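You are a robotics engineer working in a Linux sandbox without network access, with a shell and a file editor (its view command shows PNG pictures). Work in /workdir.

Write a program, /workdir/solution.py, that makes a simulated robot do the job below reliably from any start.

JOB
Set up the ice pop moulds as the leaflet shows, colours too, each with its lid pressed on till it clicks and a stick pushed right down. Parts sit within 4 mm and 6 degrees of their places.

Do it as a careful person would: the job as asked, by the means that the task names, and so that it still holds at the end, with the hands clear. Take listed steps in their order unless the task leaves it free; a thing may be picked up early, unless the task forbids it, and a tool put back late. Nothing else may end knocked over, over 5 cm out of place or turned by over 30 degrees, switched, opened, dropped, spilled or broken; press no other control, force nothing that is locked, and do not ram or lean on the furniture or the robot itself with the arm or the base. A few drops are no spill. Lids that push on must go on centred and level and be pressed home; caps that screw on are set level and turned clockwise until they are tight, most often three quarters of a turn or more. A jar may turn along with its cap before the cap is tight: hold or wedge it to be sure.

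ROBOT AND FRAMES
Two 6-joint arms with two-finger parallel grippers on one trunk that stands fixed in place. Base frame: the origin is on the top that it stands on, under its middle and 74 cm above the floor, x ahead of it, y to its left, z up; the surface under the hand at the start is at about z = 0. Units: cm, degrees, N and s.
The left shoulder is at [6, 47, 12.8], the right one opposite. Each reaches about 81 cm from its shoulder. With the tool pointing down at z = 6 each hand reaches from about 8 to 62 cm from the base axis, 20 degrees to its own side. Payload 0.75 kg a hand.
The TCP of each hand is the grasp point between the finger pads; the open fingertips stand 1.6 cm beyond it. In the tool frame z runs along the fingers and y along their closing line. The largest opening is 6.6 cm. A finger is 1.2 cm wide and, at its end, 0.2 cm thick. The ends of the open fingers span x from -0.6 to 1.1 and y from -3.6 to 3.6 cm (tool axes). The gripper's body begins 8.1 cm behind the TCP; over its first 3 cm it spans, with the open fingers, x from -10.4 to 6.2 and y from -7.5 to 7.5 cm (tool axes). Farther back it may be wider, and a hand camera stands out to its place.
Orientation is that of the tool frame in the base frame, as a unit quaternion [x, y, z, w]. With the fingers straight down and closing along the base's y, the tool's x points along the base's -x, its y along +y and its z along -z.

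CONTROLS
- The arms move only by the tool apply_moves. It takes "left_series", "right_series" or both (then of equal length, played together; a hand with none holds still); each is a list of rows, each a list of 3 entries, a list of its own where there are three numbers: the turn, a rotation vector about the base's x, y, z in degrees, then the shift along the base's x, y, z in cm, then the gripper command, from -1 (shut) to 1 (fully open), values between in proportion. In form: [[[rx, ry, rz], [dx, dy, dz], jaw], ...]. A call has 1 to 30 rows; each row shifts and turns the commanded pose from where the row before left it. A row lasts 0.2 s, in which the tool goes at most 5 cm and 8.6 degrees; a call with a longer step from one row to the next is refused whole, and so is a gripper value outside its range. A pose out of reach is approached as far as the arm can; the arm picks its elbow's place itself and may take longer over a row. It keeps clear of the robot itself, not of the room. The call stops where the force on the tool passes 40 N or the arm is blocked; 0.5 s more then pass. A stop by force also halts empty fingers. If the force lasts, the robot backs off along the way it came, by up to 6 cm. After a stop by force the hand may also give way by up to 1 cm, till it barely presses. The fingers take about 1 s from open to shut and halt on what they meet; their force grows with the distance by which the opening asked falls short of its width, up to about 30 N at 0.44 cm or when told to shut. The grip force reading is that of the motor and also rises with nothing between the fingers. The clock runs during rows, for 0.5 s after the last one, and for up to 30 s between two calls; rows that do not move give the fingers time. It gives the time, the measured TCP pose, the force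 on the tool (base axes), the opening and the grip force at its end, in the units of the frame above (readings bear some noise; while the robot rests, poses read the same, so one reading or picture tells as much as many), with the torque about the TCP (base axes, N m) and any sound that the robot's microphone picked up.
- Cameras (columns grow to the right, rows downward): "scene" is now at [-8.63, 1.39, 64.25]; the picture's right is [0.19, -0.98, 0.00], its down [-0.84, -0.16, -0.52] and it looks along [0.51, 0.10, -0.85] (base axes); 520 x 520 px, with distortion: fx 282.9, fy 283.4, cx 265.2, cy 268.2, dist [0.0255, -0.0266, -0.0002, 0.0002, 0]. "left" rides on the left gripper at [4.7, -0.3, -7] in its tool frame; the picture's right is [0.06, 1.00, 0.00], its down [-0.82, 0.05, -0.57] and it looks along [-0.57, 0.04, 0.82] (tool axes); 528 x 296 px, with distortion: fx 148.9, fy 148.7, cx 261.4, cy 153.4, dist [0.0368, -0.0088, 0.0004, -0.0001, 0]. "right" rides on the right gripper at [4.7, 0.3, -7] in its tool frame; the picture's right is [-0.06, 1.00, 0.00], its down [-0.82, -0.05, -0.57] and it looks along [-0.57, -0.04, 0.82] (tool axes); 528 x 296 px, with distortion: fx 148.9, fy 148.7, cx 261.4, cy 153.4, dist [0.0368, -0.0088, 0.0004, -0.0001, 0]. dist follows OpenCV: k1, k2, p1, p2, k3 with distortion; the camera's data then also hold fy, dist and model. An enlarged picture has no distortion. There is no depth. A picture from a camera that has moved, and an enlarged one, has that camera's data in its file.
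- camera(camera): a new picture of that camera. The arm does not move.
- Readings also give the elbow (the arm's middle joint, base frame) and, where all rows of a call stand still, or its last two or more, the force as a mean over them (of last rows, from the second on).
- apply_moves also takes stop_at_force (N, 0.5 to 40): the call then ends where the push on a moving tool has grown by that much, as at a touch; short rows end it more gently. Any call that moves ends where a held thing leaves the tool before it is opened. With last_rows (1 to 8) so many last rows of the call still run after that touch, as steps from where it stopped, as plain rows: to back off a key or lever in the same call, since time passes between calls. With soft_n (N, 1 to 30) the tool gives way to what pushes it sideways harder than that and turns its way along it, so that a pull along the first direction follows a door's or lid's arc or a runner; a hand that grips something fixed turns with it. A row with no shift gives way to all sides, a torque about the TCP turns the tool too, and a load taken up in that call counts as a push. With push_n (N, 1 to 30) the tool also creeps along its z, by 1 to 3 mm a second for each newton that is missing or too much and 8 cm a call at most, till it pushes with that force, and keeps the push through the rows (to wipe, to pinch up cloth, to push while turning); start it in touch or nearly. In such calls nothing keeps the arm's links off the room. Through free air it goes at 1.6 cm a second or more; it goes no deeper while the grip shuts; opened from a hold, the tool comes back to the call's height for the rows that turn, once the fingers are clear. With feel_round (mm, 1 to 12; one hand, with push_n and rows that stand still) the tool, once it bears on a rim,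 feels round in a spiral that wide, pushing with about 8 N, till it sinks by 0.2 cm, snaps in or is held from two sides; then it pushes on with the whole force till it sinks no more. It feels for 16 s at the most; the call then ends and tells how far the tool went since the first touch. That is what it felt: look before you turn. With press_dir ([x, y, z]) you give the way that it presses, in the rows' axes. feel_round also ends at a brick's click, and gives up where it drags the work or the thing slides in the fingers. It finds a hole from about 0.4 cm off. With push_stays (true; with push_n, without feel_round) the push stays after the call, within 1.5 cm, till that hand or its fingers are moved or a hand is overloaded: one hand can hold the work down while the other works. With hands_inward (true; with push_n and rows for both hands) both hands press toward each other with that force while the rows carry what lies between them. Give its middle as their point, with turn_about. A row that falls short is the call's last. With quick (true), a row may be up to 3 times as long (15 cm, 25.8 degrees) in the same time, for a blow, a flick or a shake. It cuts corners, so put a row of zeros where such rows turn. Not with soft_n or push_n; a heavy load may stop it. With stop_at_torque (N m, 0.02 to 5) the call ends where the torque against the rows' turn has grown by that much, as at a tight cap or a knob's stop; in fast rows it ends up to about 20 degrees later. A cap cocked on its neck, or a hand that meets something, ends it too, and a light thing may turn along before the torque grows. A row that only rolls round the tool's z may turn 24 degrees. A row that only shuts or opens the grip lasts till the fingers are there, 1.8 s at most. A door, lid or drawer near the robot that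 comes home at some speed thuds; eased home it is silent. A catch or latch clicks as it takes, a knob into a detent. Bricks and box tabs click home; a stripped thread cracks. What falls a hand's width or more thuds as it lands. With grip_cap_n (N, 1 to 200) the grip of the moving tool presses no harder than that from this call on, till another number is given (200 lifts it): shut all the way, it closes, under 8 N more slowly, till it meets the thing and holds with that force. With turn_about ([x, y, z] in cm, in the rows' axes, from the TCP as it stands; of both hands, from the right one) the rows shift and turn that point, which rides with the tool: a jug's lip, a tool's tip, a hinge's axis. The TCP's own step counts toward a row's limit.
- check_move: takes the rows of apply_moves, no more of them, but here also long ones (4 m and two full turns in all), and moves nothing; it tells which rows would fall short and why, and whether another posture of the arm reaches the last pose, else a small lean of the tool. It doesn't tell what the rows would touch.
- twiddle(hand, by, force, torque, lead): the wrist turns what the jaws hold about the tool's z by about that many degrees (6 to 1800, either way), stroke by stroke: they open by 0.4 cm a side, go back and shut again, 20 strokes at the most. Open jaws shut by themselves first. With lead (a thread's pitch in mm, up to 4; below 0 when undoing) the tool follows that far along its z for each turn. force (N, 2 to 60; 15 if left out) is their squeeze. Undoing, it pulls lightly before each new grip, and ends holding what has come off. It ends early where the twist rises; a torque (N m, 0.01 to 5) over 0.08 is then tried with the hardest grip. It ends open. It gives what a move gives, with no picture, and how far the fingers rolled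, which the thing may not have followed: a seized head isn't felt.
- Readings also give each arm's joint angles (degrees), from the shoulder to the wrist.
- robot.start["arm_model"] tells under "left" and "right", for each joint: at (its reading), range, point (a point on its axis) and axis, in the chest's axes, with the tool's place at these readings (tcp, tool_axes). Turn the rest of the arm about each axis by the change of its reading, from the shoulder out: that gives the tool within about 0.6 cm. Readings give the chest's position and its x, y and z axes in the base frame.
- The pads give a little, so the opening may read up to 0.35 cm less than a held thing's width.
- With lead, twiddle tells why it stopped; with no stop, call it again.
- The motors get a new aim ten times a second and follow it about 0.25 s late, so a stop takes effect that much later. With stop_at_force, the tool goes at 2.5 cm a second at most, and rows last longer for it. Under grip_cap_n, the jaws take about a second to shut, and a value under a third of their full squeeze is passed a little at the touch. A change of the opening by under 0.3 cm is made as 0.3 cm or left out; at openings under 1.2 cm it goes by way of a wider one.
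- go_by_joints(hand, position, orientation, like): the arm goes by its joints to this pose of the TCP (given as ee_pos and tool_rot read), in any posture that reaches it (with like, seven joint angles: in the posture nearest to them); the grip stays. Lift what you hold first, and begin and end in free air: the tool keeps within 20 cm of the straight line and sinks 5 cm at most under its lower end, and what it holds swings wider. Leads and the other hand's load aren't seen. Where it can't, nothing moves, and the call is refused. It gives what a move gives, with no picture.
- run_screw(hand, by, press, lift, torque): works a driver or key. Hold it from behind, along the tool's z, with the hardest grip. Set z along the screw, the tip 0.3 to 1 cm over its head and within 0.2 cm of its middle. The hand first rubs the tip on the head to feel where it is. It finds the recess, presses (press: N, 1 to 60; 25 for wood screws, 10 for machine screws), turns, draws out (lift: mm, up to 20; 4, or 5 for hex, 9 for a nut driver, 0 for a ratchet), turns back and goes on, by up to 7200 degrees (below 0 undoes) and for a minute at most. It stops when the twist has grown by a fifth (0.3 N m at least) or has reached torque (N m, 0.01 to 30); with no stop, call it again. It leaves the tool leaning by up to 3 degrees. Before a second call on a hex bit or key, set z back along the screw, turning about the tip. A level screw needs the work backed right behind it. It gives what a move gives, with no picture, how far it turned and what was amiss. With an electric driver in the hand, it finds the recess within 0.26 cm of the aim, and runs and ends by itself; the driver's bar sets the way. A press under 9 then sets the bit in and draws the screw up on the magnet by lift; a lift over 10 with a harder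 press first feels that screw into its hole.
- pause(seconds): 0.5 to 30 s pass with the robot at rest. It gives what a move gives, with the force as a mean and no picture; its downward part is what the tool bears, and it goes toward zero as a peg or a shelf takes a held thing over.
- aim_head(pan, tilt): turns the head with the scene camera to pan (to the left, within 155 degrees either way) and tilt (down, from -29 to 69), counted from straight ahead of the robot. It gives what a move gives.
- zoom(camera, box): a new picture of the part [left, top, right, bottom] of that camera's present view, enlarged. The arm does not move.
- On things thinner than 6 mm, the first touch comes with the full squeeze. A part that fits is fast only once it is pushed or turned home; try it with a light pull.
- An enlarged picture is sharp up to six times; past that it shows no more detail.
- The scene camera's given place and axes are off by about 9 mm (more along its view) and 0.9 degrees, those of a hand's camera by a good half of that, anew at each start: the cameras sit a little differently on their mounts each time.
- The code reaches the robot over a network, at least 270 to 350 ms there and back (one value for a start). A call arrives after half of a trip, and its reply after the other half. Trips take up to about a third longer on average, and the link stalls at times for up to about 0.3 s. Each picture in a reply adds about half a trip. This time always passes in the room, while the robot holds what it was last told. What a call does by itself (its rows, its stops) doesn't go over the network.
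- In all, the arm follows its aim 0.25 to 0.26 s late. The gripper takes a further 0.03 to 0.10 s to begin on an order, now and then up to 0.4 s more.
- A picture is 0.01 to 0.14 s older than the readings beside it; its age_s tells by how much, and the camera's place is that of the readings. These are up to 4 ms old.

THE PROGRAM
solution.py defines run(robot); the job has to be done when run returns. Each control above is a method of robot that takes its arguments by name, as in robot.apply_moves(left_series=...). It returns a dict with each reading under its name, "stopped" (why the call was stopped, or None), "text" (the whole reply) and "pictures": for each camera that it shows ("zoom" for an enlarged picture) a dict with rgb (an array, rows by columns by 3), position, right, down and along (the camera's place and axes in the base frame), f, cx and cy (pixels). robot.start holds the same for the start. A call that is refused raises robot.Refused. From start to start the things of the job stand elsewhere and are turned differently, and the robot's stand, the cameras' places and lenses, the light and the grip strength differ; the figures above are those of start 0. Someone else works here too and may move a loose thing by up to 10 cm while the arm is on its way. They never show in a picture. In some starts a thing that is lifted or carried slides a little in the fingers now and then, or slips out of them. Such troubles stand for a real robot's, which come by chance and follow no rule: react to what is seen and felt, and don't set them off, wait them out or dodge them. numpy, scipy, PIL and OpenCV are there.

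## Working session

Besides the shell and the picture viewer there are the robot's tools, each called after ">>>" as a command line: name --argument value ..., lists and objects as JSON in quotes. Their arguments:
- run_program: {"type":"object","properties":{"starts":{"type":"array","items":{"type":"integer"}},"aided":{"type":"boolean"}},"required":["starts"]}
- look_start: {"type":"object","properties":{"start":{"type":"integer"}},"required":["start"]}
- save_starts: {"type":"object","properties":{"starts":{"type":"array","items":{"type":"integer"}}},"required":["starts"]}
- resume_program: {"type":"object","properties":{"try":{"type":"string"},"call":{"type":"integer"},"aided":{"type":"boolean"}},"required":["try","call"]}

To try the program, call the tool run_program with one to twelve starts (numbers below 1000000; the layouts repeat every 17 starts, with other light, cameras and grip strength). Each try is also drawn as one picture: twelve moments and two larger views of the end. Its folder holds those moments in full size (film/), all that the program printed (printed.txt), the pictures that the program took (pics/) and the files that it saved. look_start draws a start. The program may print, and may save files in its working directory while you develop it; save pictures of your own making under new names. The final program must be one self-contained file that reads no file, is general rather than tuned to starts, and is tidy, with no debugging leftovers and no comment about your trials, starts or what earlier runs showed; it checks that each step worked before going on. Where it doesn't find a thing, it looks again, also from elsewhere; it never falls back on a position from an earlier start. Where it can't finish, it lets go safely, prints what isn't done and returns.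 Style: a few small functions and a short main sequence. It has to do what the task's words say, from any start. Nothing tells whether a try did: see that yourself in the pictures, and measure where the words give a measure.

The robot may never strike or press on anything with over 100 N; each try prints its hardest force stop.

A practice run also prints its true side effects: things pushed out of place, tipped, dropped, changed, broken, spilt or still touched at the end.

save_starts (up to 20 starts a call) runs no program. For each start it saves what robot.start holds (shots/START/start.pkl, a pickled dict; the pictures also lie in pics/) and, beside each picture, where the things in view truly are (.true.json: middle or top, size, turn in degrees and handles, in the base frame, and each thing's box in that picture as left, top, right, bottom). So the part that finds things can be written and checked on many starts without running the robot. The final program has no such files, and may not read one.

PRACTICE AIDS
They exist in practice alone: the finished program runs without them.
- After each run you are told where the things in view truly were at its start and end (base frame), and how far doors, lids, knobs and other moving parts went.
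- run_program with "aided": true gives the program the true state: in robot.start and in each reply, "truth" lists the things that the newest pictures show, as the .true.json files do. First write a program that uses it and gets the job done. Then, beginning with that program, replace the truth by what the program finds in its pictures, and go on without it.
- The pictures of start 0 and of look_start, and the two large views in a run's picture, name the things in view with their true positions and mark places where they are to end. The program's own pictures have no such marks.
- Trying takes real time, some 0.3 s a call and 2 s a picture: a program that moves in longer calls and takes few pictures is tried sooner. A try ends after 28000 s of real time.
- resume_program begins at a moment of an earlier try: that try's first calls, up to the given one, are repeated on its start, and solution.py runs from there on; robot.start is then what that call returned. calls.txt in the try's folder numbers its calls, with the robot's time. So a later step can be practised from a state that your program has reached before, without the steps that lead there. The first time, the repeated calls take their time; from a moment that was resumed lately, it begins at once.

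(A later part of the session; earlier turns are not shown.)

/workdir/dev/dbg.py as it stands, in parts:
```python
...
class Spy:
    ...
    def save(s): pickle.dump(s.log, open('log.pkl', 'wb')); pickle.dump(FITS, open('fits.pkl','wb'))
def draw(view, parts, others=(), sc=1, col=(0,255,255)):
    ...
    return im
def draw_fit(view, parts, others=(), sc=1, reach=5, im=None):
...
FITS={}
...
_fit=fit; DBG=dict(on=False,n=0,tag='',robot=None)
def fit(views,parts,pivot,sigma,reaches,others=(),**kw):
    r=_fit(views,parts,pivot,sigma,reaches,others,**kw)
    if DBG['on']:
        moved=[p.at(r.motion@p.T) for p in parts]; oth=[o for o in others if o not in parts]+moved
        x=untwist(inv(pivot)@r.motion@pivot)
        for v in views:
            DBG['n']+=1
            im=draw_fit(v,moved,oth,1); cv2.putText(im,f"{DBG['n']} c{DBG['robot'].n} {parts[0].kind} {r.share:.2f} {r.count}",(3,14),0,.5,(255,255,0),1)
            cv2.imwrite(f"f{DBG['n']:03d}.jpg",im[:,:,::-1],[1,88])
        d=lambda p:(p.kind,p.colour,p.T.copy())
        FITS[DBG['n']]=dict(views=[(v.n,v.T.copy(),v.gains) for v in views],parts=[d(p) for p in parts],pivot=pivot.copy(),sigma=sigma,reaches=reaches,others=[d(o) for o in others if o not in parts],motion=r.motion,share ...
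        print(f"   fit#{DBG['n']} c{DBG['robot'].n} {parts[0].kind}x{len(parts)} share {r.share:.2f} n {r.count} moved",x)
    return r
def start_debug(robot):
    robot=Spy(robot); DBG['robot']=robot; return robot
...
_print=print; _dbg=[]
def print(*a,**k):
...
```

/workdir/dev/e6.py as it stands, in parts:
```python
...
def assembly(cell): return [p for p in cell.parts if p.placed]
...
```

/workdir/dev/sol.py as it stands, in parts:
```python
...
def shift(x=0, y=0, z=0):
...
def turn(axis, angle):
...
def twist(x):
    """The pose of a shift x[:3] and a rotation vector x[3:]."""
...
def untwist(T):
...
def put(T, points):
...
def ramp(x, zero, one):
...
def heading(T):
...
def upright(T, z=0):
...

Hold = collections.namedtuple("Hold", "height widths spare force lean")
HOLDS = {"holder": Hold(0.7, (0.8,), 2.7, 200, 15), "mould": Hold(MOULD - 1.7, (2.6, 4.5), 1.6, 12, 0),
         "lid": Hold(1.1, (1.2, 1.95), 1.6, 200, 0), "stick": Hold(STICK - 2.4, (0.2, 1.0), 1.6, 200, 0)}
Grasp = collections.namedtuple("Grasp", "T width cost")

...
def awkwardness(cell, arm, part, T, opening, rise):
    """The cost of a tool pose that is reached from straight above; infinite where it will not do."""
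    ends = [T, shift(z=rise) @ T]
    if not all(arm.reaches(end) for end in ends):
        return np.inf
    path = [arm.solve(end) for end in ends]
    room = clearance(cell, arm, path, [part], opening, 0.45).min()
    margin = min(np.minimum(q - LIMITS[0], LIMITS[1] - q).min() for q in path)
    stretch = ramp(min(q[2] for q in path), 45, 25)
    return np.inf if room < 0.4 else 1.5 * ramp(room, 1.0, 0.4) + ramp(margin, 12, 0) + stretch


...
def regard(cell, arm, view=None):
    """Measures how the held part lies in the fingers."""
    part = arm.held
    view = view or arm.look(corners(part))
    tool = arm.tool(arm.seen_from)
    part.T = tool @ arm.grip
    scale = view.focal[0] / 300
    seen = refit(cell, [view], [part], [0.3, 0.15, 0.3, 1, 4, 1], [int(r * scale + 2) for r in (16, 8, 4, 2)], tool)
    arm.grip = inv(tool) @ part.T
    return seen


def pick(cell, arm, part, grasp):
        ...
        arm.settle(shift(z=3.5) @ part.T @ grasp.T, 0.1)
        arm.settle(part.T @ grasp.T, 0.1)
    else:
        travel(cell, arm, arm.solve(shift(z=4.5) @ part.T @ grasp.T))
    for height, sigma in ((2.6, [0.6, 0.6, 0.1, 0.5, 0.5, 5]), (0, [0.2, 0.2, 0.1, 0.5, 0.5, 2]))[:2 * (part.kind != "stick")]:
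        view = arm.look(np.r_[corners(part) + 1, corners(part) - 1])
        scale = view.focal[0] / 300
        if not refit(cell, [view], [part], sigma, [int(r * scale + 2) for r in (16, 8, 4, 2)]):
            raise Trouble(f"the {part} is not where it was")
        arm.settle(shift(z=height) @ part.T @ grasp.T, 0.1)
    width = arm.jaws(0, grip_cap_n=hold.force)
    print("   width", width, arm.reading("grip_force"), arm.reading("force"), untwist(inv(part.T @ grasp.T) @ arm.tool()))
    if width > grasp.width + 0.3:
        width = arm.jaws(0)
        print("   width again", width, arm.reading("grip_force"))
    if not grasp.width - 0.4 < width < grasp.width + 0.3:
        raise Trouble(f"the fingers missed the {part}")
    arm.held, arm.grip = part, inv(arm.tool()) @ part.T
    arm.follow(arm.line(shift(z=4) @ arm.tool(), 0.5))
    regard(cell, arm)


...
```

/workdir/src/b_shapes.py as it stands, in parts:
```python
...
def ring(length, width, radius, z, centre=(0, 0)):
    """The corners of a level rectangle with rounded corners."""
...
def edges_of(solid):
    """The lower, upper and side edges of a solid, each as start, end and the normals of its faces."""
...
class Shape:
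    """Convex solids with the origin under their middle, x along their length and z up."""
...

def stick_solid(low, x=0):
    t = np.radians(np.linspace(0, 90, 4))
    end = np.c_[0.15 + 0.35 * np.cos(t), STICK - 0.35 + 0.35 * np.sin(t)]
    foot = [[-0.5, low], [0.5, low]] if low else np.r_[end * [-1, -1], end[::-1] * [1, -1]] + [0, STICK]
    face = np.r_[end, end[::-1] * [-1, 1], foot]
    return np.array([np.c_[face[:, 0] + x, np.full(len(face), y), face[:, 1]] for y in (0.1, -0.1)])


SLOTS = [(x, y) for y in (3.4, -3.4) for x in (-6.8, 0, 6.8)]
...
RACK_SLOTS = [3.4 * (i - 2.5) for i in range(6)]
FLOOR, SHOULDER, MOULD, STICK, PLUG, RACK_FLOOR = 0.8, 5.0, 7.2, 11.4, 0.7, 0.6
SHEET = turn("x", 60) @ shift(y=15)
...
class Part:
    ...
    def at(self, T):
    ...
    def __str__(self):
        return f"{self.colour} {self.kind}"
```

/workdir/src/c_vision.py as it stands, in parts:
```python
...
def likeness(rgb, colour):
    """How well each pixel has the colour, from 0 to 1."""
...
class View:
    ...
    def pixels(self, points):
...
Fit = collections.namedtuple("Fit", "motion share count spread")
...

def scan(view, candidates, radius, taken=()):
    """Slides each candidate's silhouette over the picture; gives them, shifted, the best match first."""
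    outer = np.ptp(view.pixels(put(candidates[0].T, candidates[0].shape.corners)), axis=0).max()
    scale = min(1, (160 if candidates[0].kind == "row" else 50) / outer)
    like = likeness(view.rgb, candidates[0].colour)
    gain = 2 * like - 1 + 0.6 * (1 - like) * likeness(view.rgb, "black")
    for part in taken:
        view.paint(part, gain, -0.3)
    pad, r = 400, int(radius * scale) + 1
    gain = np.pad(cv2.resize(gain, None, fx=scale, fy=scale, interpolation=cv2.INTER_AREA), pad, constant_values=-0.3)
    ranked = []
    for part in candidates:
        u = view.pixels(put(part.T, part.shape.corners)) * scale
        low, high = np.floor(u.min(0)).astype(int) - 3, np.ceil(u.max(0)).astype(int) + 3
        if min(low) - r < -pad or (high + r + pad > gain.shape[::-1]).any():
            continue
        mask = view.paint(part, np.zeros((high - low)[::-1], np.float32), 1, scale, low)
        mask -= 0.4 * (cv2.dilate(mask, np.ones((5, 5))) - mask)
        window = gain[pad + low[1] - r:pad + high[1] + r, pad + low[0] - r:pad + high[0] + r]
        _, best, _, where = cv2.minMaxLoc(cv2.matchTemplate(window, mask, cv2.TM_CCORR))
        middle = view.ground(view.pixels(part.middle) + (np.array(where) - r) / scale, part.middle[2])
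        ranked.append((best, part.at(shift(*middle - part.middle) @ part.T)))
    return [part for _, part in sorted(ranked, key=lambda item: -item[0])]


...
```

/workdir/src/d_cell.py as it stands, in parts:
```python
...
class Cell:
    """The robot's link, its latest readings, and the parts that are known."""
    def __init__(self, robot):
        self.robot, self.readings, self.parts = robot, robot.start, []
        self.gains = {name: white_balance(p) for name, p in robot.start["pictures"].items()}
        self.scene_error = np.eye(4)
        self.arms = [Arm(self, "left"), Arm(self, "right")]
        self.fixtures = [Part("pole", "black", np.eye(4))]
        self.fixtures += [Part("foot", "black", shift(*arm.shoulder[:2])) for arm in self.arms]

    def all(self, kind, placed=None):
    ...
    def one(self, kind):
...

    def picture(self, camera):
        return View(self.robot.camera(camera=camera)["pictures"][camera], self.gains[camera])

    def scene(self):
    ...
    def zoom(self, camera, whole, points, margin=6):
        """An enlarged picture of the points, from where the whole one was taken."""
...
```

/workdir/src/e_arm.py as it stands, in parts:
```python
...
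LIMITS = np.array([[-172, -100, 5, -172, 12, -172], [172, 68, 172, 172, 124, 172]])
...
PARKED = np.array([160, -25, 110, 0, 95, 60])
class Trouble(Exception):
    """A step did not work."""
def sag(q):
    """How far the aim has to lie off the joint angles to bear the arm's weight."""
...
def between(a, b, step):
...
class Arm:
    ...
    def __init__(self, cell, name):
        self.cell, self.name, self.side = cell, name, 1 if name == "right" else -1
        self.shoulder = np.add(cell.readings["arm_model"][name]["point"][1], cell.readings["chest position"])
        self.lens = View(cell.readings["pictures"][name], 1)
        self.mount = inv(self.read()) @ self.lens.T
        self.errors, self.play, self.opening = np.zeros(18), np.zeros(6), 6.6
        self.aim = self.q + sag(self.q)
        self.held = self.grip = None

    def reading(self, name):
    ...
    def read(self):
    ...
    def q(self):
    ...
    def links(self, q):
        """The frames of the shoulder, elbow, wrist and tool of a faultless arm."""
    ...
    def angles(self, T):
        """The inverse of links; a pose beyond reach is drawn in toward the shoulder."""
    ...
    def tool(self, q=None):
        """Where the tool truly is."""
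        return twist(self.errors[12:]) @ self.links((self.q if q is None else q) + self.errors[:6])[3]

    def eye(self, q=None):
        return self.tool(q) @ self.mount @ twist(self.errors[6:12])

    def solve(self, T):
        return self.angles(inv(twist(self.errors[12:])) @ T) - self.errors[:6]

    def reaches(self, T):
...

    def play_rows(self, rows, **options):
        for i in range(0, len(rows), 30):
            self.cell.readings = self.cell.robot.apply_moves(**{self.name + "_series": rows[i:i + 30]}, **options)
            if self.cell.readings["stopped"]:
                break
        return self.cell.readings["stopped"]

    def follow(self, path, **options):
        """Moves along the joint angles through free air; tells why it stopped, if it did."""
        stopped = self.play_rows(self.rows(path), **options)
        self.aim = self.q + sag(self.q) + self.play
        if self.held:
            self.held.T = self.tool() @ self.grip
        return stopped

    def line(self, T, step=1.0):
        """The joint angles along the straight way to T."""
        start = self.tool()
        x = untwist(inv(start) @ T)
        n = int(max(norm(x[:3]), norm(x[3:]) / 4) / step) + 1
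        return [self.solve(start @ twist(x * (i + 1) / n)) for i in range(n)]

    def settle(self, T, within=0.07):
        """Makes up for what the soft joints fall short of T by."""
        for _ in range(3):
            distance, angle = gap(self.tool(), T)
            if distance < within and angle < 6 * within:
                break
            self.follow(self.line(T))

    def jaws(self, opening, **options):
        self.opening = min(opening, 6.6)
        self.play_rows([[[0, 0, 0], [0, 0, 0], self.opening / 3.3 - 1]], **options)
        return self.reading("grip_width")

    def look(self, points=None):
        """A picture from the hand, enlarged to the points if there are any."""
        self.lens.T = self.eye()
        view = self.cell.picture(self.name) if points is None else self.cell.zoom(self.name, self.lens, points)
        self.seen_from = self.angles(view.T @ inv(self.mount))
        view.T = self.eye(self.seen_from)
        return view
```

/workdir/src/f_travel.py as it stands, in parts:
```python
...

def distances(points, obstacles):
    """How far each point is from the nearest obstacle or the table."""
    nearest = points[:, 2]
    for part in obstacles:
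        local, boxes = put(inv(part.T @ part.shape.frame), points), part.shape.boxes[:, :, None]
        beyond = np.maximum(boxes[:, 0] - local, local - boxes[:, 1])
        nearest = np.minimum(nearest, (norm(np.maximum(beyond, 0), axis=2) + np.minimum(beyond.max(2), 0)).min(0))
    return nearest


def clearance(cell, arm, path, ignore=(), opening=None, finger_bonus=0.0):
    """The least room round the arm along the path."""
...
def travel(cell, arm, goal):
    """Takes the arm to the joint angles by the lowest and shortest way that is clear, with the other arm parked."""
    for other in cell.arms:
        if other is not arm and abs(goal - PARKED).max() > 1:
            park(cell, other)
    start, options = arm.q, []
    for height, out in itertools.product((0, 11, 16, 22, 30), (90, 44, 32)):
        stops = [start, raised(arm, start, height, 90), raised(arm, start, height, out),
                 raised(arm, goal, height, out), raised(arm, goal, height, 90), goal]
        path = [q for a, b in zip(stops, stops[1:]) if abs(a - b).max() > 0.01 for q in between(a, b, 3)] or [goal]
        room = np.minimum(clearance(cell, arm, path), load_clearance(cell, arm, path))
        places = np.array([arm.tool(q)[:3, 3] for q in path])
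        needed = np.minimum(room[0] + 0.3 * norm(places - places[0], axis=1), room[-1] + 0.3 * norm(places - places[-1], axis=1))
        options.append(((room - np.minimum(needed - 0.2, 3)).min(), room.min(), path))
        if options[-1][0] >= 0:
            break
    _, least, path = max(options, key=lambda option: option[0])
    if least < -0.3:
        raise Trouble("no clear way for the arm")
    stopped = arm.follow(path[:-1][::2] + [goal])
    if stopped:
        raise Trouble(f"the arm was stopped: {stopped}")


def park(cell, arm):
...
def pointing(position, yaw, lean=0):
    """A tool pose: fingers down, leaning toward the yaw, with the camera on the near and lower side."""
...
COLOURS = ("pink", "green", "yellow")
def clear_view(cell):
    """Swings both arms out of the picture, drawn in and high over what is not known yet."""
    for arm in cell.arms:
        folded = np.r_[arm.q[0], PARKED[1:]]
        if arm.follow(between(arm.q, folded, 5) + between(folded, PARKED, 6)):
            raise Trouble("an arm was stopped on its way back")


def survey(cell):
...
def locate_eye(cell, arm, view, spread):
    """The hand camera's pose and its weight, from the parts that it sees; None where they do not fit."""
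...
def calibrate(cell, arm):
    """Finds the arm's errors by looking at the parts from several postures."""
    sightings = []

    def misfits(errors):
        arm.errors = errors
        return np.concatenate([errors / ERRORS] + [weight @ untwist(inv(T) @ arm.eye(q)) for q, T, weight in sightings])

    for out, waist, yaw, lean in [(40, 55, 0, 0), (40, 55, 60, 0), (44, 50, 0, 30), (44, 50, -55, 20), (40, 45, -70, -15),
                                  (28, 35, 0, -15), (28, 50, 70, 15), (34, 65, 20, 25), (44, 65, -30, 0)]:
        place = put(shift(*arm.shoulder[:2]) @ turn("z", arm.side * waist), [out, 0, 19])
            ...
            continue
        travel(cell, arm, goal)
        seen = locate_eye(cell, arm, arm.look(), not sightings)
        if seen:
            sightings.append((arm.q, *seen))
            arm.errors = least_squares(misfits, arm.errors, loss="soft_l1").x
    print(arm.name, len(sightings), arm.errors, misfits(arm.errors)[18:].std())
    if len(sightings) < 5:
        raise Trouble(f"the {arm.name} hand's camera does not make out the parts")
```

View /workdir/dev/a.png

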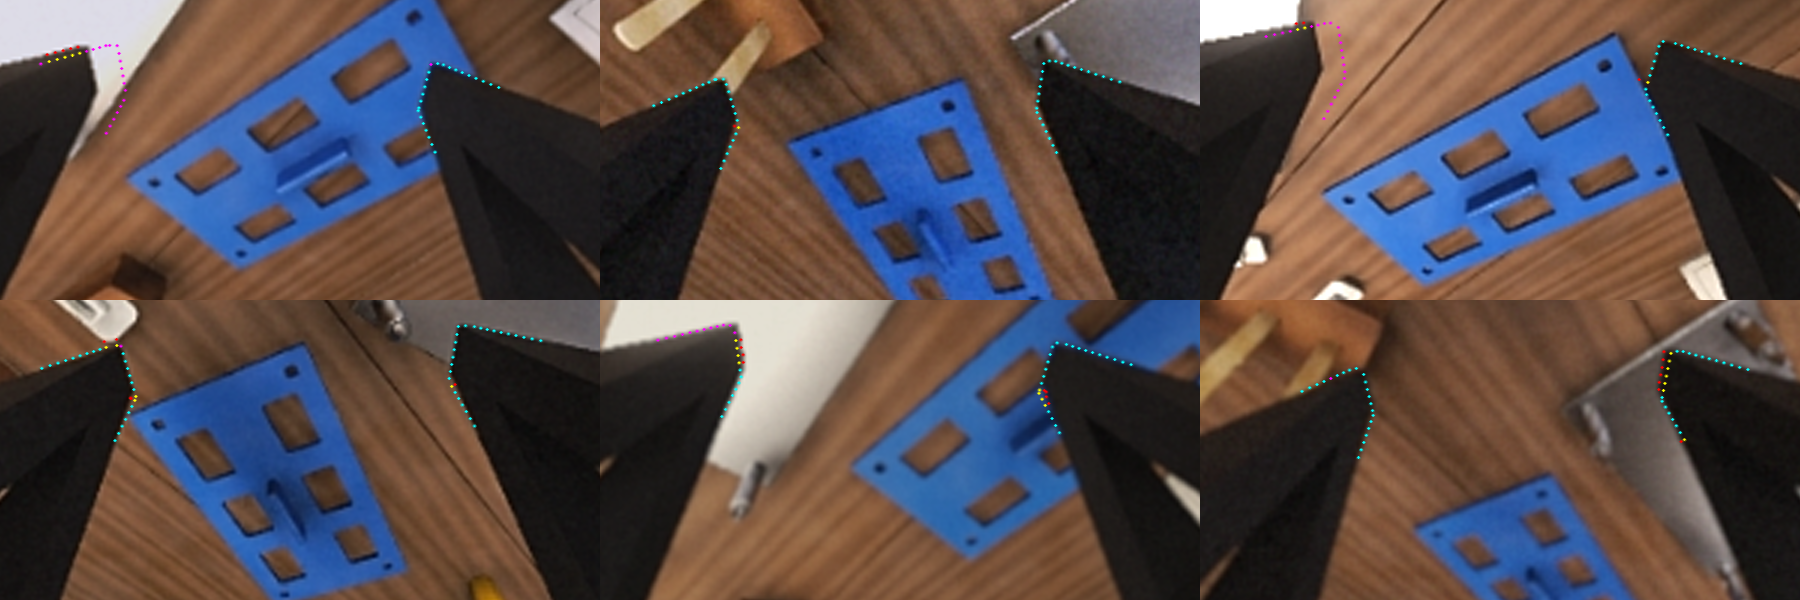

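```bash
cd /workdir; python3 - <<'E'
p='src/b_shapes.py'; s=open(p).read()
s=s.replace('''def stick_solid''','''def fingers_shape():
    finger = np.array([ring(1.59, 0.8, 0, 0, (0.135, 3.7)), ring(1.2, 0.2, 0, TIP, (0, 3.4))])
    pair = [finger, (finger * [1, -1, 1])[:, ::-1]]
    return Shape(pair, [e for s in pair for e in edges_of(s)[1:]])


def stick_solid''')
s=s.replace("FLOOR, SHOULDER, MOULD, STICK, PLUG, RACK_FLOOR = 0.8, 5.0, 7.2, 11.4, 0.7, 0.6","FLOOR, SHOULDER, MOULD, STICK, PLUG, RACK_FLOOR, TIP = 0.8, 5.0, 7.2, 11.4, 0.7, 0.6, 1.6")
s=s.replace('''    "pole":''','''    "fingers": fingers_shape(),
    "pole":''')
s=s.replace('''        return f"{self.colour} {self.kind}"
''','''        return f"{self.colour} {self.kind}"


def corners(*parts, margin=0):
    points = np.concatenate([put(p.T, p.shape.corners) for p in parts])
    return np.r_[points - margin, points + margin]
''')
open(p,'w').write(s)

p='src/c_vision.py'; s=open(p).read()
s=s.replace('''def scan(view''','''def track(views, parts, sigma, others=(), pivot=None, least=0.55):
    """Moves the parts, which may be off by about sigma, to where the pictures show them; tells whether they do."""
    pivot = parts[0].T if pivot is None else pivot
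    reaches = [int(r * min(views[0].focal[0], 700) / 300 + 2) for r in (16, 8, 4, 2)]
    best, rng = Fit(np.eye(4), 0, 0, None), np.random.default_rng(0)
    for attempt in range(9):
        nudge = pivot @ twist(rng.normal(size=6) * sigma * (attempt > 0)) @ inv(pivot)
        moved = [p.at(nudge @ p.T) for p in parts]
        found = fit(views, moved, nudge @ pivot, sigma, reaches, [o for o in others if o not in parts])
        if found.count >= 20 and found.share > best.share + 0.1:
            best = found._replace(motion=found.motion @ nudge)
        if best.share > 0.75:
            break
    for part in parts if best.share >= least else ():
        part.T = best.motion @ part.T
    return best.share >= least


def scan(view''')
open(p,'w').write(s)

p='src/e_arm.py'; s=open(p).read()
s=s.replace('''        self.held = self.grip = None
''','''        self.fingers, self.seen_from = np.eye(4), self.q
        self.held = self.grip = None
''')
s=s.replace('''        """Where the tool truly is."""
        return twist(self.errors[12:]) @ self.links((self.q if q is None else q) + self.errors[:6])[3]

    def eye(self, q=None):
        return self.tool(q) @ self.mount @ twist(self.errors[6:12])

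    def solve(self, T):
        return self.angles(inv(twist(self.errors[12:])) @ T) - self.errors[:6]
''','''        """Where the fingers truly are."""
        return twist(self.errors[12:]) @ self.links((self.q if q is None else q) + self.errors[:6])[3] @ self.fingers

    def eye(self, q=None):
        return self.tool(q) @ inv(self.fingers) @ self.mount @ twist(self.errors[6:12])

    def solve(self, T):
        return self.angles(inv(twist(self.errors[12:])) @ T @ inv(self.fingers)) - self.errors[:6]
''')
old=s[s.index("    def play_rows"):s.index("    def line(")]
new='''    def play_rows(self, rows, **options):
        """Plays the rows; tells why the arm stopped, if it did."""
        for i in range(0, len(rows), 30):
            reply = self.cell.robot.apply_moves(**{self.name + "_series": rows[i:i + 30]}, **options)
            self.cell.readings = reply
            self.cell.heard += reply.get("heard") or ""
            if reply["stopped"]:
                break
        self.aim = self.q + sag(self.q) + self.play
        if self.held:
            self.held.T = self.tool() @ self.grip
        return reply["stopped"]

    def follow(self, path):
        stopped = self.play_rows(self.rows(path))
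        if stopped:
            raise Trouble(f"the {self.name} arm was stopped: {stopped}")

    def feel(self, T, force, step):
        """Goes straight to T; tells whether nothing was in the way."""
        return not self.play_rows(self.rows(self.line(T, step)), stop_at_force=force)

    def press(self, force):
        self.play_rows([self.still()] * 6, push_n=force, press_dir=[0, 0, -1])

    def still(self):
        return [[0, 0, 0], [0, 0, 0], self.opening / 3.3 - 1]

'''
s=s.replace(old,new)
old=s[s.index("    def jaws"):s.index("    def look")]
new='''    def jaws(self, opening, **options):
        self.opening = min(opening, 6.6)
        self.play_rows([self.still()] * 3, **options)
        return self.reading("grip_width")

'''
s=s.replace(old,new)
open(p,'w').write(s)

p='src/d_cell.py'; s=open(p).read()
s=s.replace("        self.scene_error = np.eye(4)\n","        self.scene_error, self.overview, self.heard = np.eye(4), None, \"\"\n")
s=s.replace('''    def picture(self''','''    def assembly(self):
        return [p for p in self.parts if p.placed]

    def picture(self''')
open(p,'w').write(s)

p='src/f_travel.py'; s=open(p).read()
s=s.replace('''    stopped = arm.follow(path[:-1][::2] + [goal])
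    if stopped:
        raise Trouble(f"the arm was stopped: {stopped}")
''','''    arm.follow(path[:-1][::2] + [goal])
''')
s=s.replace('''        if arm.follow(between(arm.q, folded, 5) + between(folded, PARKED, 6)):
            raise Trouble("an arm was stopped on its way back")
''','''        arm.follow(between(arm.q, folded, 5) + between(folded, PARKED, 6))
''')
s=s.replace('''    sightings = []

''','''    sightings, views = [], []

''')
s=s.replace('''        seen = locate_eye(cell, arm, arm.look(), not sightings)
        if seen:
            sightings.append((arm.q, *seen))
''','''        views.append(arm.look())
        seen = locate_eye(cell, arm, views[-1], not sightings)
        if seen:
            sightings.append((arm.seen_from, *seen))
''')
s=s.replace('''does not make out the parts")''','''does not make out the parts")
    view, fingers = views[0], Part("fingers", "black", arm.tool())
    view.T, view.rgb = arm.eye(), 0.6 * np.median([v.rgb for v in views], axis=0)
    track([view], [fingers], [0.3, 0.3, 0.3, 0.2, 0.2, 0.2])
    arm.fingers = shift(*put(inv(arm.tool()), fingers.T[:3, 3]))
    print("   fingers", arm.fingers[:3, 3])''')
open(p,'w').write(s)
E
cat > src/g_hands.py <<'E'


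# ---------------------------------------------------------------- choosing a grasp

Hold = collections.namedtuple("Hold", "height widths spare force lean")
HOLDS = {"holder": Hold(0.8, (0.8,), 2.7, 200, 15), "mould": Hold(MOULD - 1.7, (2.6, 4.5), 1.6, 12, 0),
         "lid": Hold(1.15, (1.3, 1.95), 1.6, 200, 0), "stick": Hold(STICK - 2.3, (0.2, 1.0), 1.6, 200, 0)}
ENTRY = {"holder": 1.1, "mould": 4.6, "lid": 0.6, "stick": 8.4}  # how far each part goes down into its seat
HALF_TURNS = [np.eye(4), turn("z", 180)]
Grasp = collections.namedtuple("Grasp", "T width cost")
Plan = collections.namedtuple("Plan", "cost arm part grasp goal")
NO_PLAN = Plan(np.inf, None, None, None, None)


def grasps(kind):
    """The tool's poses in the part's frame by which it can be held, the best first."""
    hold, found = HOLDS[kind], []
    offsets = (0, -1.8) if kind == "holder" else (0,)
    for (across, width), yaw, lean, x in itertools.product(enumerate(hold.widths), (0, 180), range(-30, 61, 5), offsets):
        sine = np.sin(np.radians(lean))
        T = turn("z", yaw + 90 * across) @ pointing((x + 0.7 * sine, 0, hold.height + 0.7 * abs(sine)), 0, lean)
        found.append(Grasp(T @ shift(z=-TIP), width, across - x + ((lean - hold.lean) / 25) ** 2 + (lean < 0) * 0.2))
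    return sorted(found, key=lambda grasp: grasp.cost)


def awkwardness(cell, arm, part, T, opening, rise):
    """The cost of a tool pose that is reached from straight above; infinite where it will not do."""
    ends = [T, shift(z=rise) @ T]
    if not all(arm.reaches(end) for end in ends):
        return np.inf
    path = [arm.solve(end) for end in ends]
    room = clearance(cell, arm, path, [part], opening, 0.45).min()
    margin = min(np.minimum(q - LIMITS[0], LIMITS[1] - q).min() for q in path)
    stretch = ramp(min(q[2] for q in path), 45, 25)
    return np.inf if room < 0.4 else 1.5 * ramp(room, 1.0, 0.4) + ramp(margin, 12, 0) + stretch


def plan(cell, parts, goal, limit=np.inf):
    """The cheapest arm, part, grasp and way round that bring one of the parts to the goal."""
    best, kind = NO_PLAN._replace(cost=limit), parts[0].kind
    for grasp, arm, flip in itertools.product(grasps(kind), cell.arms, HALF_TURNS):
        if grasp.cost >= best.cost:
            break
        cost = grasp.cost + awkwardness(cell, arm, None, goal @ flip @ grasp.T, grasp.width + 1, ENTRY[kind] + 2)
        for part in parts if cost < best.cost else ():
            total = cost + awkwardness(cell, arm, part, part.T @ grasp.T, grasp.width + HOLDS[kind].spare, 4.5)
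            if total < best.cost:
                best = Plan(total, arm, part, grasp, goal @ flip)
    return best if best.arm else NO_PLAN


def free_spots(cell, part):
    """Places on the table with room for the part and a hand, those that suit both arms first."""
    points = np.mgrid[12:50:3, -36:37:3, 9:10].reshape(3, -1).T.astype(float)
    others = [p for p in cell.parts + cell.fixtures if p is not part]
    room = distances(points * [1, 1, 0] + [0, 0, 1], others, table=False) - norm(part.shape.corners[:, :2], axis=1).max()
    far = np.max([norm(points - arm.shoulder, axis=1) for arm in cell.arms], axis=0)
    order = np.argsort(far - 2 * np.minimum(room, 5))
    return [shift(*points[i, :2]) @ turn("z", 90) for i in order if room[i] > 1.5][:12]


def plan_relay(cell, parts, goal, limit):
    """The first leg of the cheapest way to the goal that puts the part down on the table in between."""
    best = NO_PLAN._replace(cost=limit)
    for spot in free_spots(cell, parts[0]):
        second = plan(cell, [parts[0].at(spot)], goal, best.cost - 1)
        first = plan(cell, parts, spot, best.cost - 1 - second.cost)
        if first.arm:
            best = first._replace(cost=first.cost + second.cost + 1)
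    return best if best.arm else NO_PLAN


# ---------------------------------------------------------------- taking, seating and letting go

def regard(cell, arm, views):
    """Measures how the held part lies in the fingers."""
    part, tool = arm.held, arm.tool(arm.seen_from)
    part.T = tool @ arm.grip
    if not track(views, [part], [0.3, 0.1, 0.3, 1, 4, 1], cell.parts, tool, 0.45):
        raise Trouble(f"the {part} is not in the fingers as it was")
    arm.grip = inv(tool) @ part.T


def pick(cell, arm, part, grasp):
    hold = HOLDS[part.kind]
    arm.opening = grasp.width + hold.spare
    if part.kind == "stick":
        looks = [(4.5, 5, [0.3, 0.3, 0.05, 1.5, 1.5, 2])]
    else:
        looks = [(4.5, 0, [0.6, 0.6, 0.1, 0.5, 0.5, 5]), (2.6, 0, [0.2, 0.2, 0.1, 0.5, 0.5, 2])]
    for height, aside, sigma in looks:
        travel(cell, arm, arm.solve(shift(z=height) @ part.T @ grasp.T @ shift(y=aside)))
        if not track([arm.look(corners(part, margin=1))], [part], sigma, cell.parts):
            raise Trouble(f"the {part} is not where it was")
    if aside:
        arm.settle(shift(z=3.5) @ part.T @ grasp.T, 0.2)
    arm.follow(arm.line(shift(z=0.7) @ part.T @ grasp.T))
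    arm.settle(part.T @ grasp.T, 0.15)
    width = arm.jaws(0, grip_cap_n=hold.force)
    if width > grasp.width + 0.2:
        arm.follow(arm.line(shift(z=0.2) @ arm.tool()))
        width = arm.jaws(0)
    print("   width", width, arm.reading("force"), untwist(inv(part.T @ grasp.T) @ arm.tool()))
    if not max(grasp.width - 0.4, 0.04) < width < grasp.width + 0.2:
        raise Trouble(f"the fingers missed the {part}")
    arm.held, arm.grip = part, inv(arm.tool()) @ part.T
    arm.follow(arm.line(shift(z=4) @ arm.tool(), 0.6))
    regard(cell, arm, [arm.look(corners(part))])


def let_go(arm):
    arm.jaws(arm.reading("grip_width") + 1.1)
    arm.held = None
    arm.follow(arm.line(shift(z=4) @ arm.tool()))


def set_down(cell, arm, spot):
    part = arm.held
    travel(cell, arm, arm.solve(shift(z=2) @ spot @ inv(arm.grip)))
    regard(cell, arm, [arm.look(corners(part))])
    arm.follow(arm.line(shift(z=0.6) @ spot @ inv(arm.grip)))
    arm.press(3)
    part.T = upright(part.T)
    let_go(arm)


def register(cell, view, seat):
    """Fits the assembly to a picture of the surroundings of the seat."""
    if not track([view], cell.assembly(), [0.3, 0.3, 0.15, 0.2, 0.2, 0.8], cell.parts, seat, 0.45):
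        raise Trouble("the holder is not where it was")


def surroundings(seat, height):
    return put(seat, list(itertools.product((-4.5, 4.5), (-4.5, 4.5), (0, height))))


def compare(cell, arm, support, offset):
    """Measures the held part and its seat in the same pictures."""
    part, seat = arm.held, support.T @ offset
    if part.kind == "holder":
        return regard(cell, arm, [arm.look()])
    views = [arm.look(np.r_[surroundings(seat @ shift(z=ENTRY[part.kind]), 0), corners(part)])]
    register(cell, views[0], seat)
    if part.kind == "stick":
        track(views, [support], [0.1, 0.1, 0.03, 0.3, 0.3, 1], cell.parts)
        side = cell.zoom("scene", cell.overview, corners(part, support, margin=1.5))
        mark = support.at(support.T)
        if track([side], [mark], [0.2, 0.2, 0, 0, 0, 0], [p for p in cell.parts if p is not support], least=0.7):
            side.T = support.T @ inv(mark.T) @ side.T
            views.append(side)
    regard(cell, arm, views)


def lower(cell, arm, support, offset):
    """Brings the held part over its seat and down into it; tells whether it went in."""
    entry = ENTRY[arm.held.kind]

    def over(height):
        return shift(z=height) @ support.T @ offset @ inv(arm.grip)

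    def error():
        return untwist(inv(support.T @ offset) @ arm.held.T)

    travel(cell, arm, arm.solve(over(entry + 1.6)))
    for height in (1.1, 0.5):
        compare(cell, arm, support, offset)
        arm.follow(arm.line(over(entry + height), 0.4))
    for _ in range(3):
        if norm(error()[:2]) > 0.13:
            arm.follow(arm.line(over(entry + 0.4), 0.4))
    print("   over", error())
    for height, force, step in [(max(entry - 0.8, 0.2), 5, 0.2)] + [(h, 10, 0.5) for h in np.arange(0.3, entry - 1, 2)[::-1]]:
        free = arm.feel(over(height), force, step)
        print("   down", height, free, error(), arm.reading("force"))
        if not free and error()[2] > 0.6:
            return False
    return True


def press_home(cell, arm, seat):
    """Pushes the held part down; tells whether it is home."""
    part, cell.heard = arm.held, ""
    for force in {"lid": (10, 16, 21, 26, 30, 30), "stick": (6, 12)}.get(part.kind, (3,)):
        arm.press(force)
        print("   press", force, untwist(inv(seat) @ part.T), arm.reading("force"), cell.heard)
        if "snap" in cell.heard:
            return True
        if part.kind == "lid" and (part.T - seat)[2, 3] > 0.45:
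            return False
    return part.kind != "lid" and abs(part.T - seat)[2, 3] < 0.35


def inspect(cell, arm, part, support, offset):
    """Checks that the part that was let go sits in its seat."""
    part.T = support.T @ offset
    view = arm.look(None if part.kind == "holder" else np.r_[surroundings(part.T @ shift(z=ENTRY[part.kind]), 0)])
    if part.kind != "holder":
        register(cell, view, part.T)
        part.T = support.T @ offset
    seen = track([view], [part], [0.15, 0.15, 0.1, 1, 1, 2], cell.parts)
    error = untwist(inv(support.T @ offset) @ part.T)
    print("   inspect", seen, error)
    if not seen or norm(error[:3]) > 0.4 or norm(error[3:]) > 5:
        raise Trouble(f"the {part} does not sit in its place")
    part.T = support.T @ offset @ upright(twist(error))
    part.placed = True


def seat_part(cell, arm, support, offset):
    part = arm.held
    for _ in range(3):
        if lower(cell, arm, support, offset) and press_home(cell, arm, support.T @ offset):
            let_go(arm)
            return inspect(cell, arm, part, support, offset)
        arm.follow(arm.line(shift(z=ENTRY[part.kind] + 1.6 - (part.T - support.T @ offset)[2, 3]) @ arm.tool(), 0.5))
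    raise Trouble(f"the {part} does not go into its place")


def fetch(cell, kind, colour, support, offset):
    """Gets a loose part into a hand that can seat it; gives the arm and the way round it goes."""
    for _ in range(3):
        parts, goal = [p for p in cell.all(kind, False) if p.colour == colour], support.T @ offset
        if not parts:
            raise Trouble(f"no {colour} {kind} is to be seen")
        direct = plan(cell, parts, goal)
        relay = plan_relay(cell, parts, goal, direct.cost - 0.7) if kind != "stick" else NO_PLAN
        chosen = relay if relay.arm else direct
        if not chosen.arm:
            raise Trouble(f"no hand can bring a {colour} {kind} to its place")
        print("plan", chosen.part, chosen.arm.name, "direct", direct.cost, "relay", relay.cost, chosen.grasp.width, chosen.grasp.cost)
        if kind == "holder":
            travel(cell, chosen.arm, chosen.arm.solve(shift(z=7) @ chosen.goal @ chosen.grasp.T))
            flip = inv(support.T) @ chosen.goal
            if not track([chosen.arm.look()], [support], [0.5, 0.5, 0.1, 0.2, 0.2, 2], cell.parts):
                raise Trouble("the stand is not where it was")
            chosen = chosen._replace(goal=support.T @ flip)
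        pick(cell, chosen.arm, chosen.part, chosen.grasp)
        if chosen is not relay:
            return chosen.arm, inv(support.T) @ chosen.goal
        set_down(cell, chosen.arm, chosen.goal)
    raise Trouble(f"the {colour} {kind} does not get within reach")


def mount(cell, kind, colour, support, offset):
    """Puts a loose part of that kind and colour into the seat at the offset from the support."""
    arm, offset = fetch(cell, kind, colour, support, offset)
    part = arm.held
    seat_part(cell, arm, support, offset)
    return part


# ---------------------------------------------------------------- the job

def read_leaflet(cell):
    """The colours of the back row and of the front row, each from left to right."""
    sheet, rows = cell.one("leaflet").T @ SHEET, []
    for left in (0.5, 10.3):
        x, y = np.meshgrid(np.arange(left, left + 9.5, 0.1), np.arange(0.5, 7.5, 0.1))
        points = put(sheet, np.stack([x, y, 0 * x], -1))
        view = cell.zoom("scene", cell.overview, points.reshape(-1, 3))
        panel = cv2.remap(view.rgb, view.pixels(points).astype(np.float32), None, cv2.INTER_LINEAR)
        strength = (1 - panel.min(2) / (panel.max(2) + 1)) ** 6
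        weights = {c: (likeness(panel, c) * strength).sum(0) for c in COLOURS}
        if min(w.sum() for w in weights.values()) < 2:
            raise Trouble("the leaflet cannot be read")
        print({c: (round(w.sum(), 1), gaussian_filter1d(w, 4).argmax()) for c, w in weights.items()})
        rows.append(sorted(COLOURS, key=lambda c: gaussian_filter1d(weights[c], 4).argmax()))
    return rows


def farthest_first(items, place, arm):
    return sorted(items, key=lambda item: -norm(place(item) - arm.shoulder))


def assemble(cell, rows):
    stand, (left, right) = cell.one("stand"), cell.arms
    holder = mount(cell, "holder", "blue", stand, shift(z=SHOULDER))
    stand.placed = True
    if holder.T[1, 0] > 0:
        holder.T = holder.T @ turn("z", 180)
    for colours, slots in zip(rows, (SLOTS[:3], SLOTS[3:])):
        for colour, slot in farthest_first(zip(colours, slots), lambda pair: put(holder.T, [*pair[1], 0]), left):
            mount(cell, "mould", colour, holder, shift(*slot, FLOOR - SHOULDER))
    for mould in farthest_first(cell.all("mould", True), lambda p: p.middle, right):
        mount(cell, "lid", "white", mould, shift(z=6.6))
    for lid in farthest_first(cell.all("lid", True), lambda p: p.middle, right):
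        mount(cell, "stick", "wood", lid, shift(z=-6.25))
E
python3 - <<'E'
p='/workdir/src/f_travel.py'; s=open(p).read()
s=s.replace('''def distances(points, obstacles):
    """How far each point is from the nearest obstacle or the table."""
    nearest = points[:, 2]
''','''def distances(points, obstacles, table=True):
    """How far each point is from the nearest obstacle or the table."""
    nearest = points[:, 2] if table else np.inf
''')
open(p,'w').write(s)
p='/workdir/dev/dbg.py'; s=open(p).read()
a=s.index("def fit(views,parts,pivot,sigma,reaches,others=(),**kw):"); b=s.index("def start_debug")
s=s[:a]+'''_track=track
def track(views,parts,sigma,others=(),pivot=None,least=.55):
    before=[p.T.copy() for p in parts]; pv=(parts[0].T if pivot is None else pivot).copy(); shares=[]
    global fit
    def spy(*a,**k):
        r=_fit(*a,**k); shares.append((r.share if r.count>=20 else 0,r.count)); return r
    fit=spy
    try: ok=_track(views,parts,sigma,others,pivot,least)
    finally: fit=_fit
    if DBG['robot']:
        x=untwist(inv(pv)@parts[0].T@inv(before[0])@pv); oth=[o for o in others if o not in parts]; sh,n=max(shares); DBG['n']+=1
        ims=[draw_fit(v,parts,oth+list(parts),1) for v in views]; ims=[cv2.resize(i,None,fx=296/i.shape[0],fy=296/i.shape[0],interpolation=cv2.INTER_AREA) for i in ims]; im=np.hstack(ims)
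        cv2.putText(im,f"{DBG['n']} c{DBG['robot'].n} {parts[0].kind} {sh:.2f} {n}",(3,14),0,.5,(255,255,0),1); cv2.imwrite(f"f{DBG['n']:03d}.jpg",im[:,:,::-1],[1,88])
        d=lambda p,T=None:(p.kind,p.colour,(p.T if T is None else T).copy())
        FITS[DBG['n']]=dict(views=[(v.n,v.T.copy(),v.gains) for v in views],parts=[d(p,T) for p,T in zip(parts,before)],pivot=pv,sigma=sigma,others=[d(o) for o in oth],share=sh,count=n,ok=ok,least=least,tag=DBG['robot'].tag)
        print(f"   fit#{DBG['n']} c{DBG['robot'].n} {parts[0].kind}x{len(parts)} {'ok' if ok else 'FAILED'} {sh:.2f} n {n} tries {len(shares)}",x)
    return ok
'''+s[b:]
open(p,'w').write(s)
E
cat > dev/e7.py <<'E'
_mount=mount
def mount(cell,kind,colour,support,offset):
    r=DBG['robot']; r.tag=kind; print('MOUNT',colour,kind,'c',r.n,'t',cell.readings['time'])
    p=_mount(cell,kind,colour,support,offset); return p
def run(robot):
    robot=start_debug(robot); cell=Cell(robot); t0=time.process_time()
    try:
        clear_view(cell); robot.tag='survey'; whole=survey(cell)
        for p in cell.parts: print(p,p.T[:3,3],round(heading(p.T),1))
        cv2.imwrite('survey.png',draw(whole,cell.parts,cell.parts,2)[:,:,::-1])
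        rows=read_leaflet(cell); print(rows)
        robot.tag='cal'
        for arm in cell.arms[::-1]: calibrate(cell,arm)
        assemble(cell,rows)
        for arm in cell.arms: park(cell,arm)
        _print('DONE')
    except Trouble as e:
        print('TROUBLE',e); _print('TROUBLE',e)
        try:
            cell.picture('left'); cell.picture('right'); cell.scene()
        except Exception: pass
    finally: print('cpu',time.process_time()-t0); robot.save()
E
dev/build.sh dbg.py e7.py
```

```text
1173 solution.py
```

>>> run_program --starts '[3,7,12,16]' --aided true

```text
start 3: the program ran to its end; ended at 119 s after 67 calls; force stops 0; side effects: none; picture: runs/013_start3/film.png
truly, at the start (base frame, cm): ice pop mould stand middle [21.3, 5.0, 3.1], turned -90.0 degrees; mould holder middle [40.7, 3.8, 1.2], turned -104.0 degrees; pink ice pop mould middle [19.5, 37.7, 3.6], turned -80.0 degrees; yellow ice pop mould middle [6.3, 23.2, 3.6], turned 95.0 degrees; green ice pop mould middle [22.4, 28.9, 3.6], turned -99.0 degrees; green ice pop mould middle [27.7, 35.9, 3.6], turned 55.0 degrees; pink ice pop mould middle [29.5, 47.0, 3.6], turned -9.0 degrees; yellow ice pop mould middle [32.4, 22.7, 3.6], turned 117.0 degrees; ice pop stick middle [37.3, -16.5, 6.3], turned -100.0 degrees; ice pop stick middle [36.9, -19.9, 6.3], turned -100.0 degrees; ice pop stick middle [36.3, -23.2, 6.3], turned -100.0 degrees; ice pop stick middle [35.4, -26.5, 6.3], turned -100.0 degrees; ice pop stick middle [35.1, -29.9, 6.3], turned -100.0 degrees; ice pop stick middle [34.5, -33.3, 6.3], turned -100.0 degrees; mould lid middle [9.3, -10.7, 1.1], turned -121.0 degrees; mould lid middle [10.9, -21.1, 1.1], turned -100.0 degrees
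truly, at the end (base frame, cm): ice pop mould stand middle [21.3, 5.0, 3.1], turned -90.0 degrees; mould holder middle [40.7, 3.8, 1.2], turned -104.0 degrees; pink ice pop mould middle [19.5, 37.7, 3.6], turned -80.0 degrees; yellow ice pop mould middle [6.3, 23.2, 3.6], turned 95.0 degrees; green ice pop mould middle [22.4, 28.9, 3.6], turned -99.0 degrees; green ice pop mould middle [27.7, 35.9, 3.6], turned 55.0 degrees; pink ice pop mould middle [29.5, 47.0, 3.6], turned -9.0 degrees; yellow ice pop mould middle [32.4, 22.7, 3.6], turned 117.0 degrees; ice pop stick middle [37.3, -16.5, 6.3], turned -100.0 degrees; ice pop stick middle [36.3, -23.2, 6.3], turned -100.0 degrees; ice pop stick middle [35.4, -26.5, 6.3], turned -100.0 degrees; ice pop stick middle [35.1, -29.9, 6.3], turned -100.0 degrees; mould lid middle [9.3, -10.7, 1.1], turned -121.0 degrees; mould lid middle [10.9, -21.1, 1.1], turned -100.0 degrees; mould lid middle [17.5, -28.2, 1.1], turned -155.0 degrees; mould lid middle [19.2, -15.1, 1.1], turned 147.0 degrees
TROUBLE the stand is not where it was

start 7: the program ran to its end; ended at 115 s after 67 calls; force stops 0; side effects: none; picture: runs/013_start7/film.png
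truly, at the start (base frame, cm): ice pop mould stand middle [22.9, -4.8, 3.1], turned -62.0 degrees; mould holder middle [53.6, -7.6, 1.2], turned 14.0 degrees; pink ice pop mould middle [26.6, 29.8, 3.6], turned 10.0 degrees; yellow ice pop mould middle [34.4, 14.2, 3.6], turned 86.0 degrees; green ice pop mould middle [24.0, 17.4, 3.6], turned -62.0 degrees; green ice pop mould middle [37.2, 24.8, 3.6], turned 169.0 degrees; pink ice pop mould middle [42.3, 31.5, 3.6], turned 123.0 degrees; yellow ice pop mould middle [42.6, 10.3, 3.6], turned -61.0 degrees; ice pop stick middle [58.2, -21.9, 6.3], turned -114.0 degrees; ice pop stick middle [57.0, -25.1, 6.3], turned -114.0 degrees; ice pop stick middle [55.7, -28.2, 6.3], turned -114.0 degrees; ice pop stick middle [54.1, -31.3, 6.3], turned -114.0 degrees; ice pop stick middle [52.9, -34.5, 6.3], turned -114.0 degrees; ice pop stick middle [51.6, -37.6, 6.3], turned -114.0 degrees; mould lid middle [27.4, -26.1, 1.1], turned -109.0 degrees; mould lid middle [19.7, -32.8, 1.1], turned -96.0 degrees
truly, at the end (base frame, cm): ice pop mould stand middle [22.9, -4.8, 3.1], turned -62.0 degrees; mould holder middle [53.6, -7.6, 1.2], turned 14.0 degrees; pink ice pop mould middle [26.6, 29.8, 3.6], turned 10.0 degrees; yellow ice pop mould middle [34.4, 14.2, 3.6], turned 86.0 degrees; green ice pop mould middle [24.0, 17.4, 3.6], turned -62.0 degrees; green ice pop mould middle [37.2, 24.8, 3.6], turned 169.0 degrees; pink ice pop mould middle [42.3, 31.5, 3.6], turned 123.0 degrees; yellow ice pop mould middle [42.6, 10.3, 3.6], turned -61.0 degrees; mould lid middle [27.4, -26.1, 1.1], turned -109.0 degrees; mould lid middle [19.7, -32.8, 1.1], turned -96.0 degrees; mould lid middle [29.7, -36.2, 1.1], turned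 63.0 degrees; mould lid middle [35.8, -25.3, 1.1], turned -71.0 degrees; mould lid middle [39.6, -32.7, 1.1], turned 63.0 degrees; mould lid middle [40.5, -44.4, 1.1], turned 116.0 degrees; stick block middle [54.9, -29.7, 1.7], turned -114.0 degrees
TROUBLE the stand is not where it was

start 12: the program ran to its end; ended at 112 s after 66 calls; force stops 0; side effects: none; picture: runs/013_start12/film.png
truly, at the start (base frame, cm): ice pop mould stand middle [18.5, 0.2, 3.1], turned -67.0 degrees; mould holder middle [41.7, 1.6, 1.2], turned -105.0 degrees; pink ice pop mould middle [30.1, 30.0, 3.6], turned 126.0 degrees; yellow ice pop mould middle [21.6, 23.7, 3.6], turned 150.0 degrees; green ice pop mould middle [36.1, 40.4, 3.6], turned 41.0 degrees; green ice pop mould middle [42.2, 30.3, 3.6], turned -48.0 degrees; pink ice pop mould middle [52.1, 32.9, 3.6], turned -31.0 degrees; yellow ice pop mould middle [34.7, 22.1, 3.6], turned 79.0 degrees; ice pop stick middle [50.6, -16.5, 6.3], turned -95.0 degrees; ice pop stick middle [50.6, -19.9, 6.3], turned -95.0 degrees; ice pop stick middle [50.3, -23.3, 6.3], turned -95.0 degrees; ice pop stick middle [49.7, -26.6, 6.3], turned -95.0 degrees; ice pop stick middle [49.7, -30.1, 6.3], turned -95.0 degrees; ice pop stick middle [49.3, -33.4, 6.3], turned -95.0 degrees; mould lid middle [21.6, -24.3, 1.1], turned -83.0 degrees; mould lid middle [28.5, -27.7, 1.1], turned -108.0 degrees
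truly, at the end (base frame, cm): ice pop mould stand middle [18.5, 0.2, 3.1], turned -67.0 degrees; mould holder middle [41.7, 1.6, 1.2], turned -105.0 degrees; pink ice pop mould middle [30.1, 30.0, 3.6], turned 126.0 degrees; yellow ice pop mould middle [21.6, 23.7, 3.6], turned 150.0 degrees; green ice pop mould middle [36.1, 40.4, 3.6], turned 41.0 degrees; green ice pop mould middle [42.2, 30.3, 3.6], turned -48.0 degrees; pink ice pop mould middle [52.1, 32.9, 3.6], turned -31.0 degrees; yellow ice pop mould middle [34.7, 22.1, 3.6], turned 79.0 degrees; ice pop stick middle [50.6, -16.5, 6.3], turned -95.0 degrees; ice pop stick middle [50.6, -19.9, 6.3], turned -95.0 degrees; ice pop stick middle [50.3, -23.3, 6.3], turned -95.0 degrees; ice pop stick middle [49.7, -26.6, 6.3], turned -95.0 degrees; ice pop stick middle [49.7, -30.1, 6.3], turned -95.0 degrees; ice pop stick middle [49.3, -33.4, 6.3], turned -95.0 degrees; mould lid middle [21.6, -24.3, 1.1], turned -83.0 degrees; mould lid middle [28.5, -27.7, 1.1], turned -108.0 degrees
TROUBLE the stand is not where it was

start 16: the program ran to its end; ended at 121 s after 67 calls; force stops 0; side effects: none; picture: runs/013_start16/film.png
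truly, at the start (base frame, cm): ice pop mould stand middle [23.3, -2.7, 3.1], turned -6.0 degrees; mould holder middle [55.5, -20.7, 1.2], turned -60.0 degrees; pink ice pop mould middle [20.3, 17.7, 3.6], turned 163.0 degrees; yellow ice pop mould middle [33.2, 9.0, 3.6], turned -20.0 degrees; green ice pop mould middle [29.9, 14.9, 3.6], turned 163.0 degrees; green ice pop mould middle [43.1, 10.1, 3.6], turned 89.0 degrees; pink ice pop mould middle [31.2, 23.2, 3.6], turned 8.0 degrees; yellow ice pop mould middle [36.8, -14.2, 3.6], turned -3.0 degrees; ice pop stick middle [49.9, -38.6, 6.3], turned -81.0 degrees; ice pop stick middle [50.7, -41.9, 6.3], turned -81.0 degrees; ice pop stick middle [51.2, -45.2, 6.3], turned -81.0 degrees; ice pop stick middle [51.5, -48.6, 6.3], turned -81.0 degrees; ice pop stick middle [52.3, -52.0, 6.3], turned -81.0 degrees; ice pop stick middle [52.9, -55.3, 6.3], turned -81.0 degrees; mould lid middle [35.7, -28.0, 1.1], turned -108.0 degrees; mould lid middle [29.8, -46.3, 1.1], turned -62.0 degrees
truly, at the end (base frame, cm): ice pop mould stand middle [23.3, -2.7, 3.1], turned -6.0 degrees; mould holder middle [55.5, -20.7, 1.2], turned -60.0 degrees; pink ice pop mould middle [20.3, 17.7, 3.6], turned 163.0 degrees; yellow ice pop mould middle [33.2, 9.0, 3.6], turned -20.0 degrees; green ice pop mould middle [29.9, 14.9, 3.6], turned 163.0 degrees; green ice pop mould middle [43.1, 10.1, 3.6], turned 89.0 degrees; pink ice pop mould middle [31.2, 23.2, 3.6], turned 8.0 degrees; yellow ice pop mould middle [36.8, -14.2, 3.6], turned -3.0 degrees; ice pop stick middle [49.9, -38.6, 6.3], turned -81.0 degrees; ice pop stick middle [50.7, -41.9, 6.3], turned -81.0 degrees; ice pop stick middle [51.2, -45.2, 6.3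], turned -81.0 degrees; ice pop stick middle [51.5, -48.6, 6.3], turned -81.0 degrees; ice pop stick middle [52.3, -52.0, 6.3], turned -81.0 degrees; ice pop stick middle [52.9, -55.3, 6.3], turned -81.0 degrees; mould lid middle [35.7, -28.0, 1.1], turned -108.0 degrees; mould lid middle [29.8, -46.3, 1.1], turned -62.0 degrees
  ret = _var(a, axis=axis, dtype=dtype, out=out, ddof=ddof,
  arrmean = um.true_divide(arrmean, div, out=arrmean,
  ret = ret.dtype.type(ret / rcount)
TROUBLE the left hand's camera does not make out the parts
```

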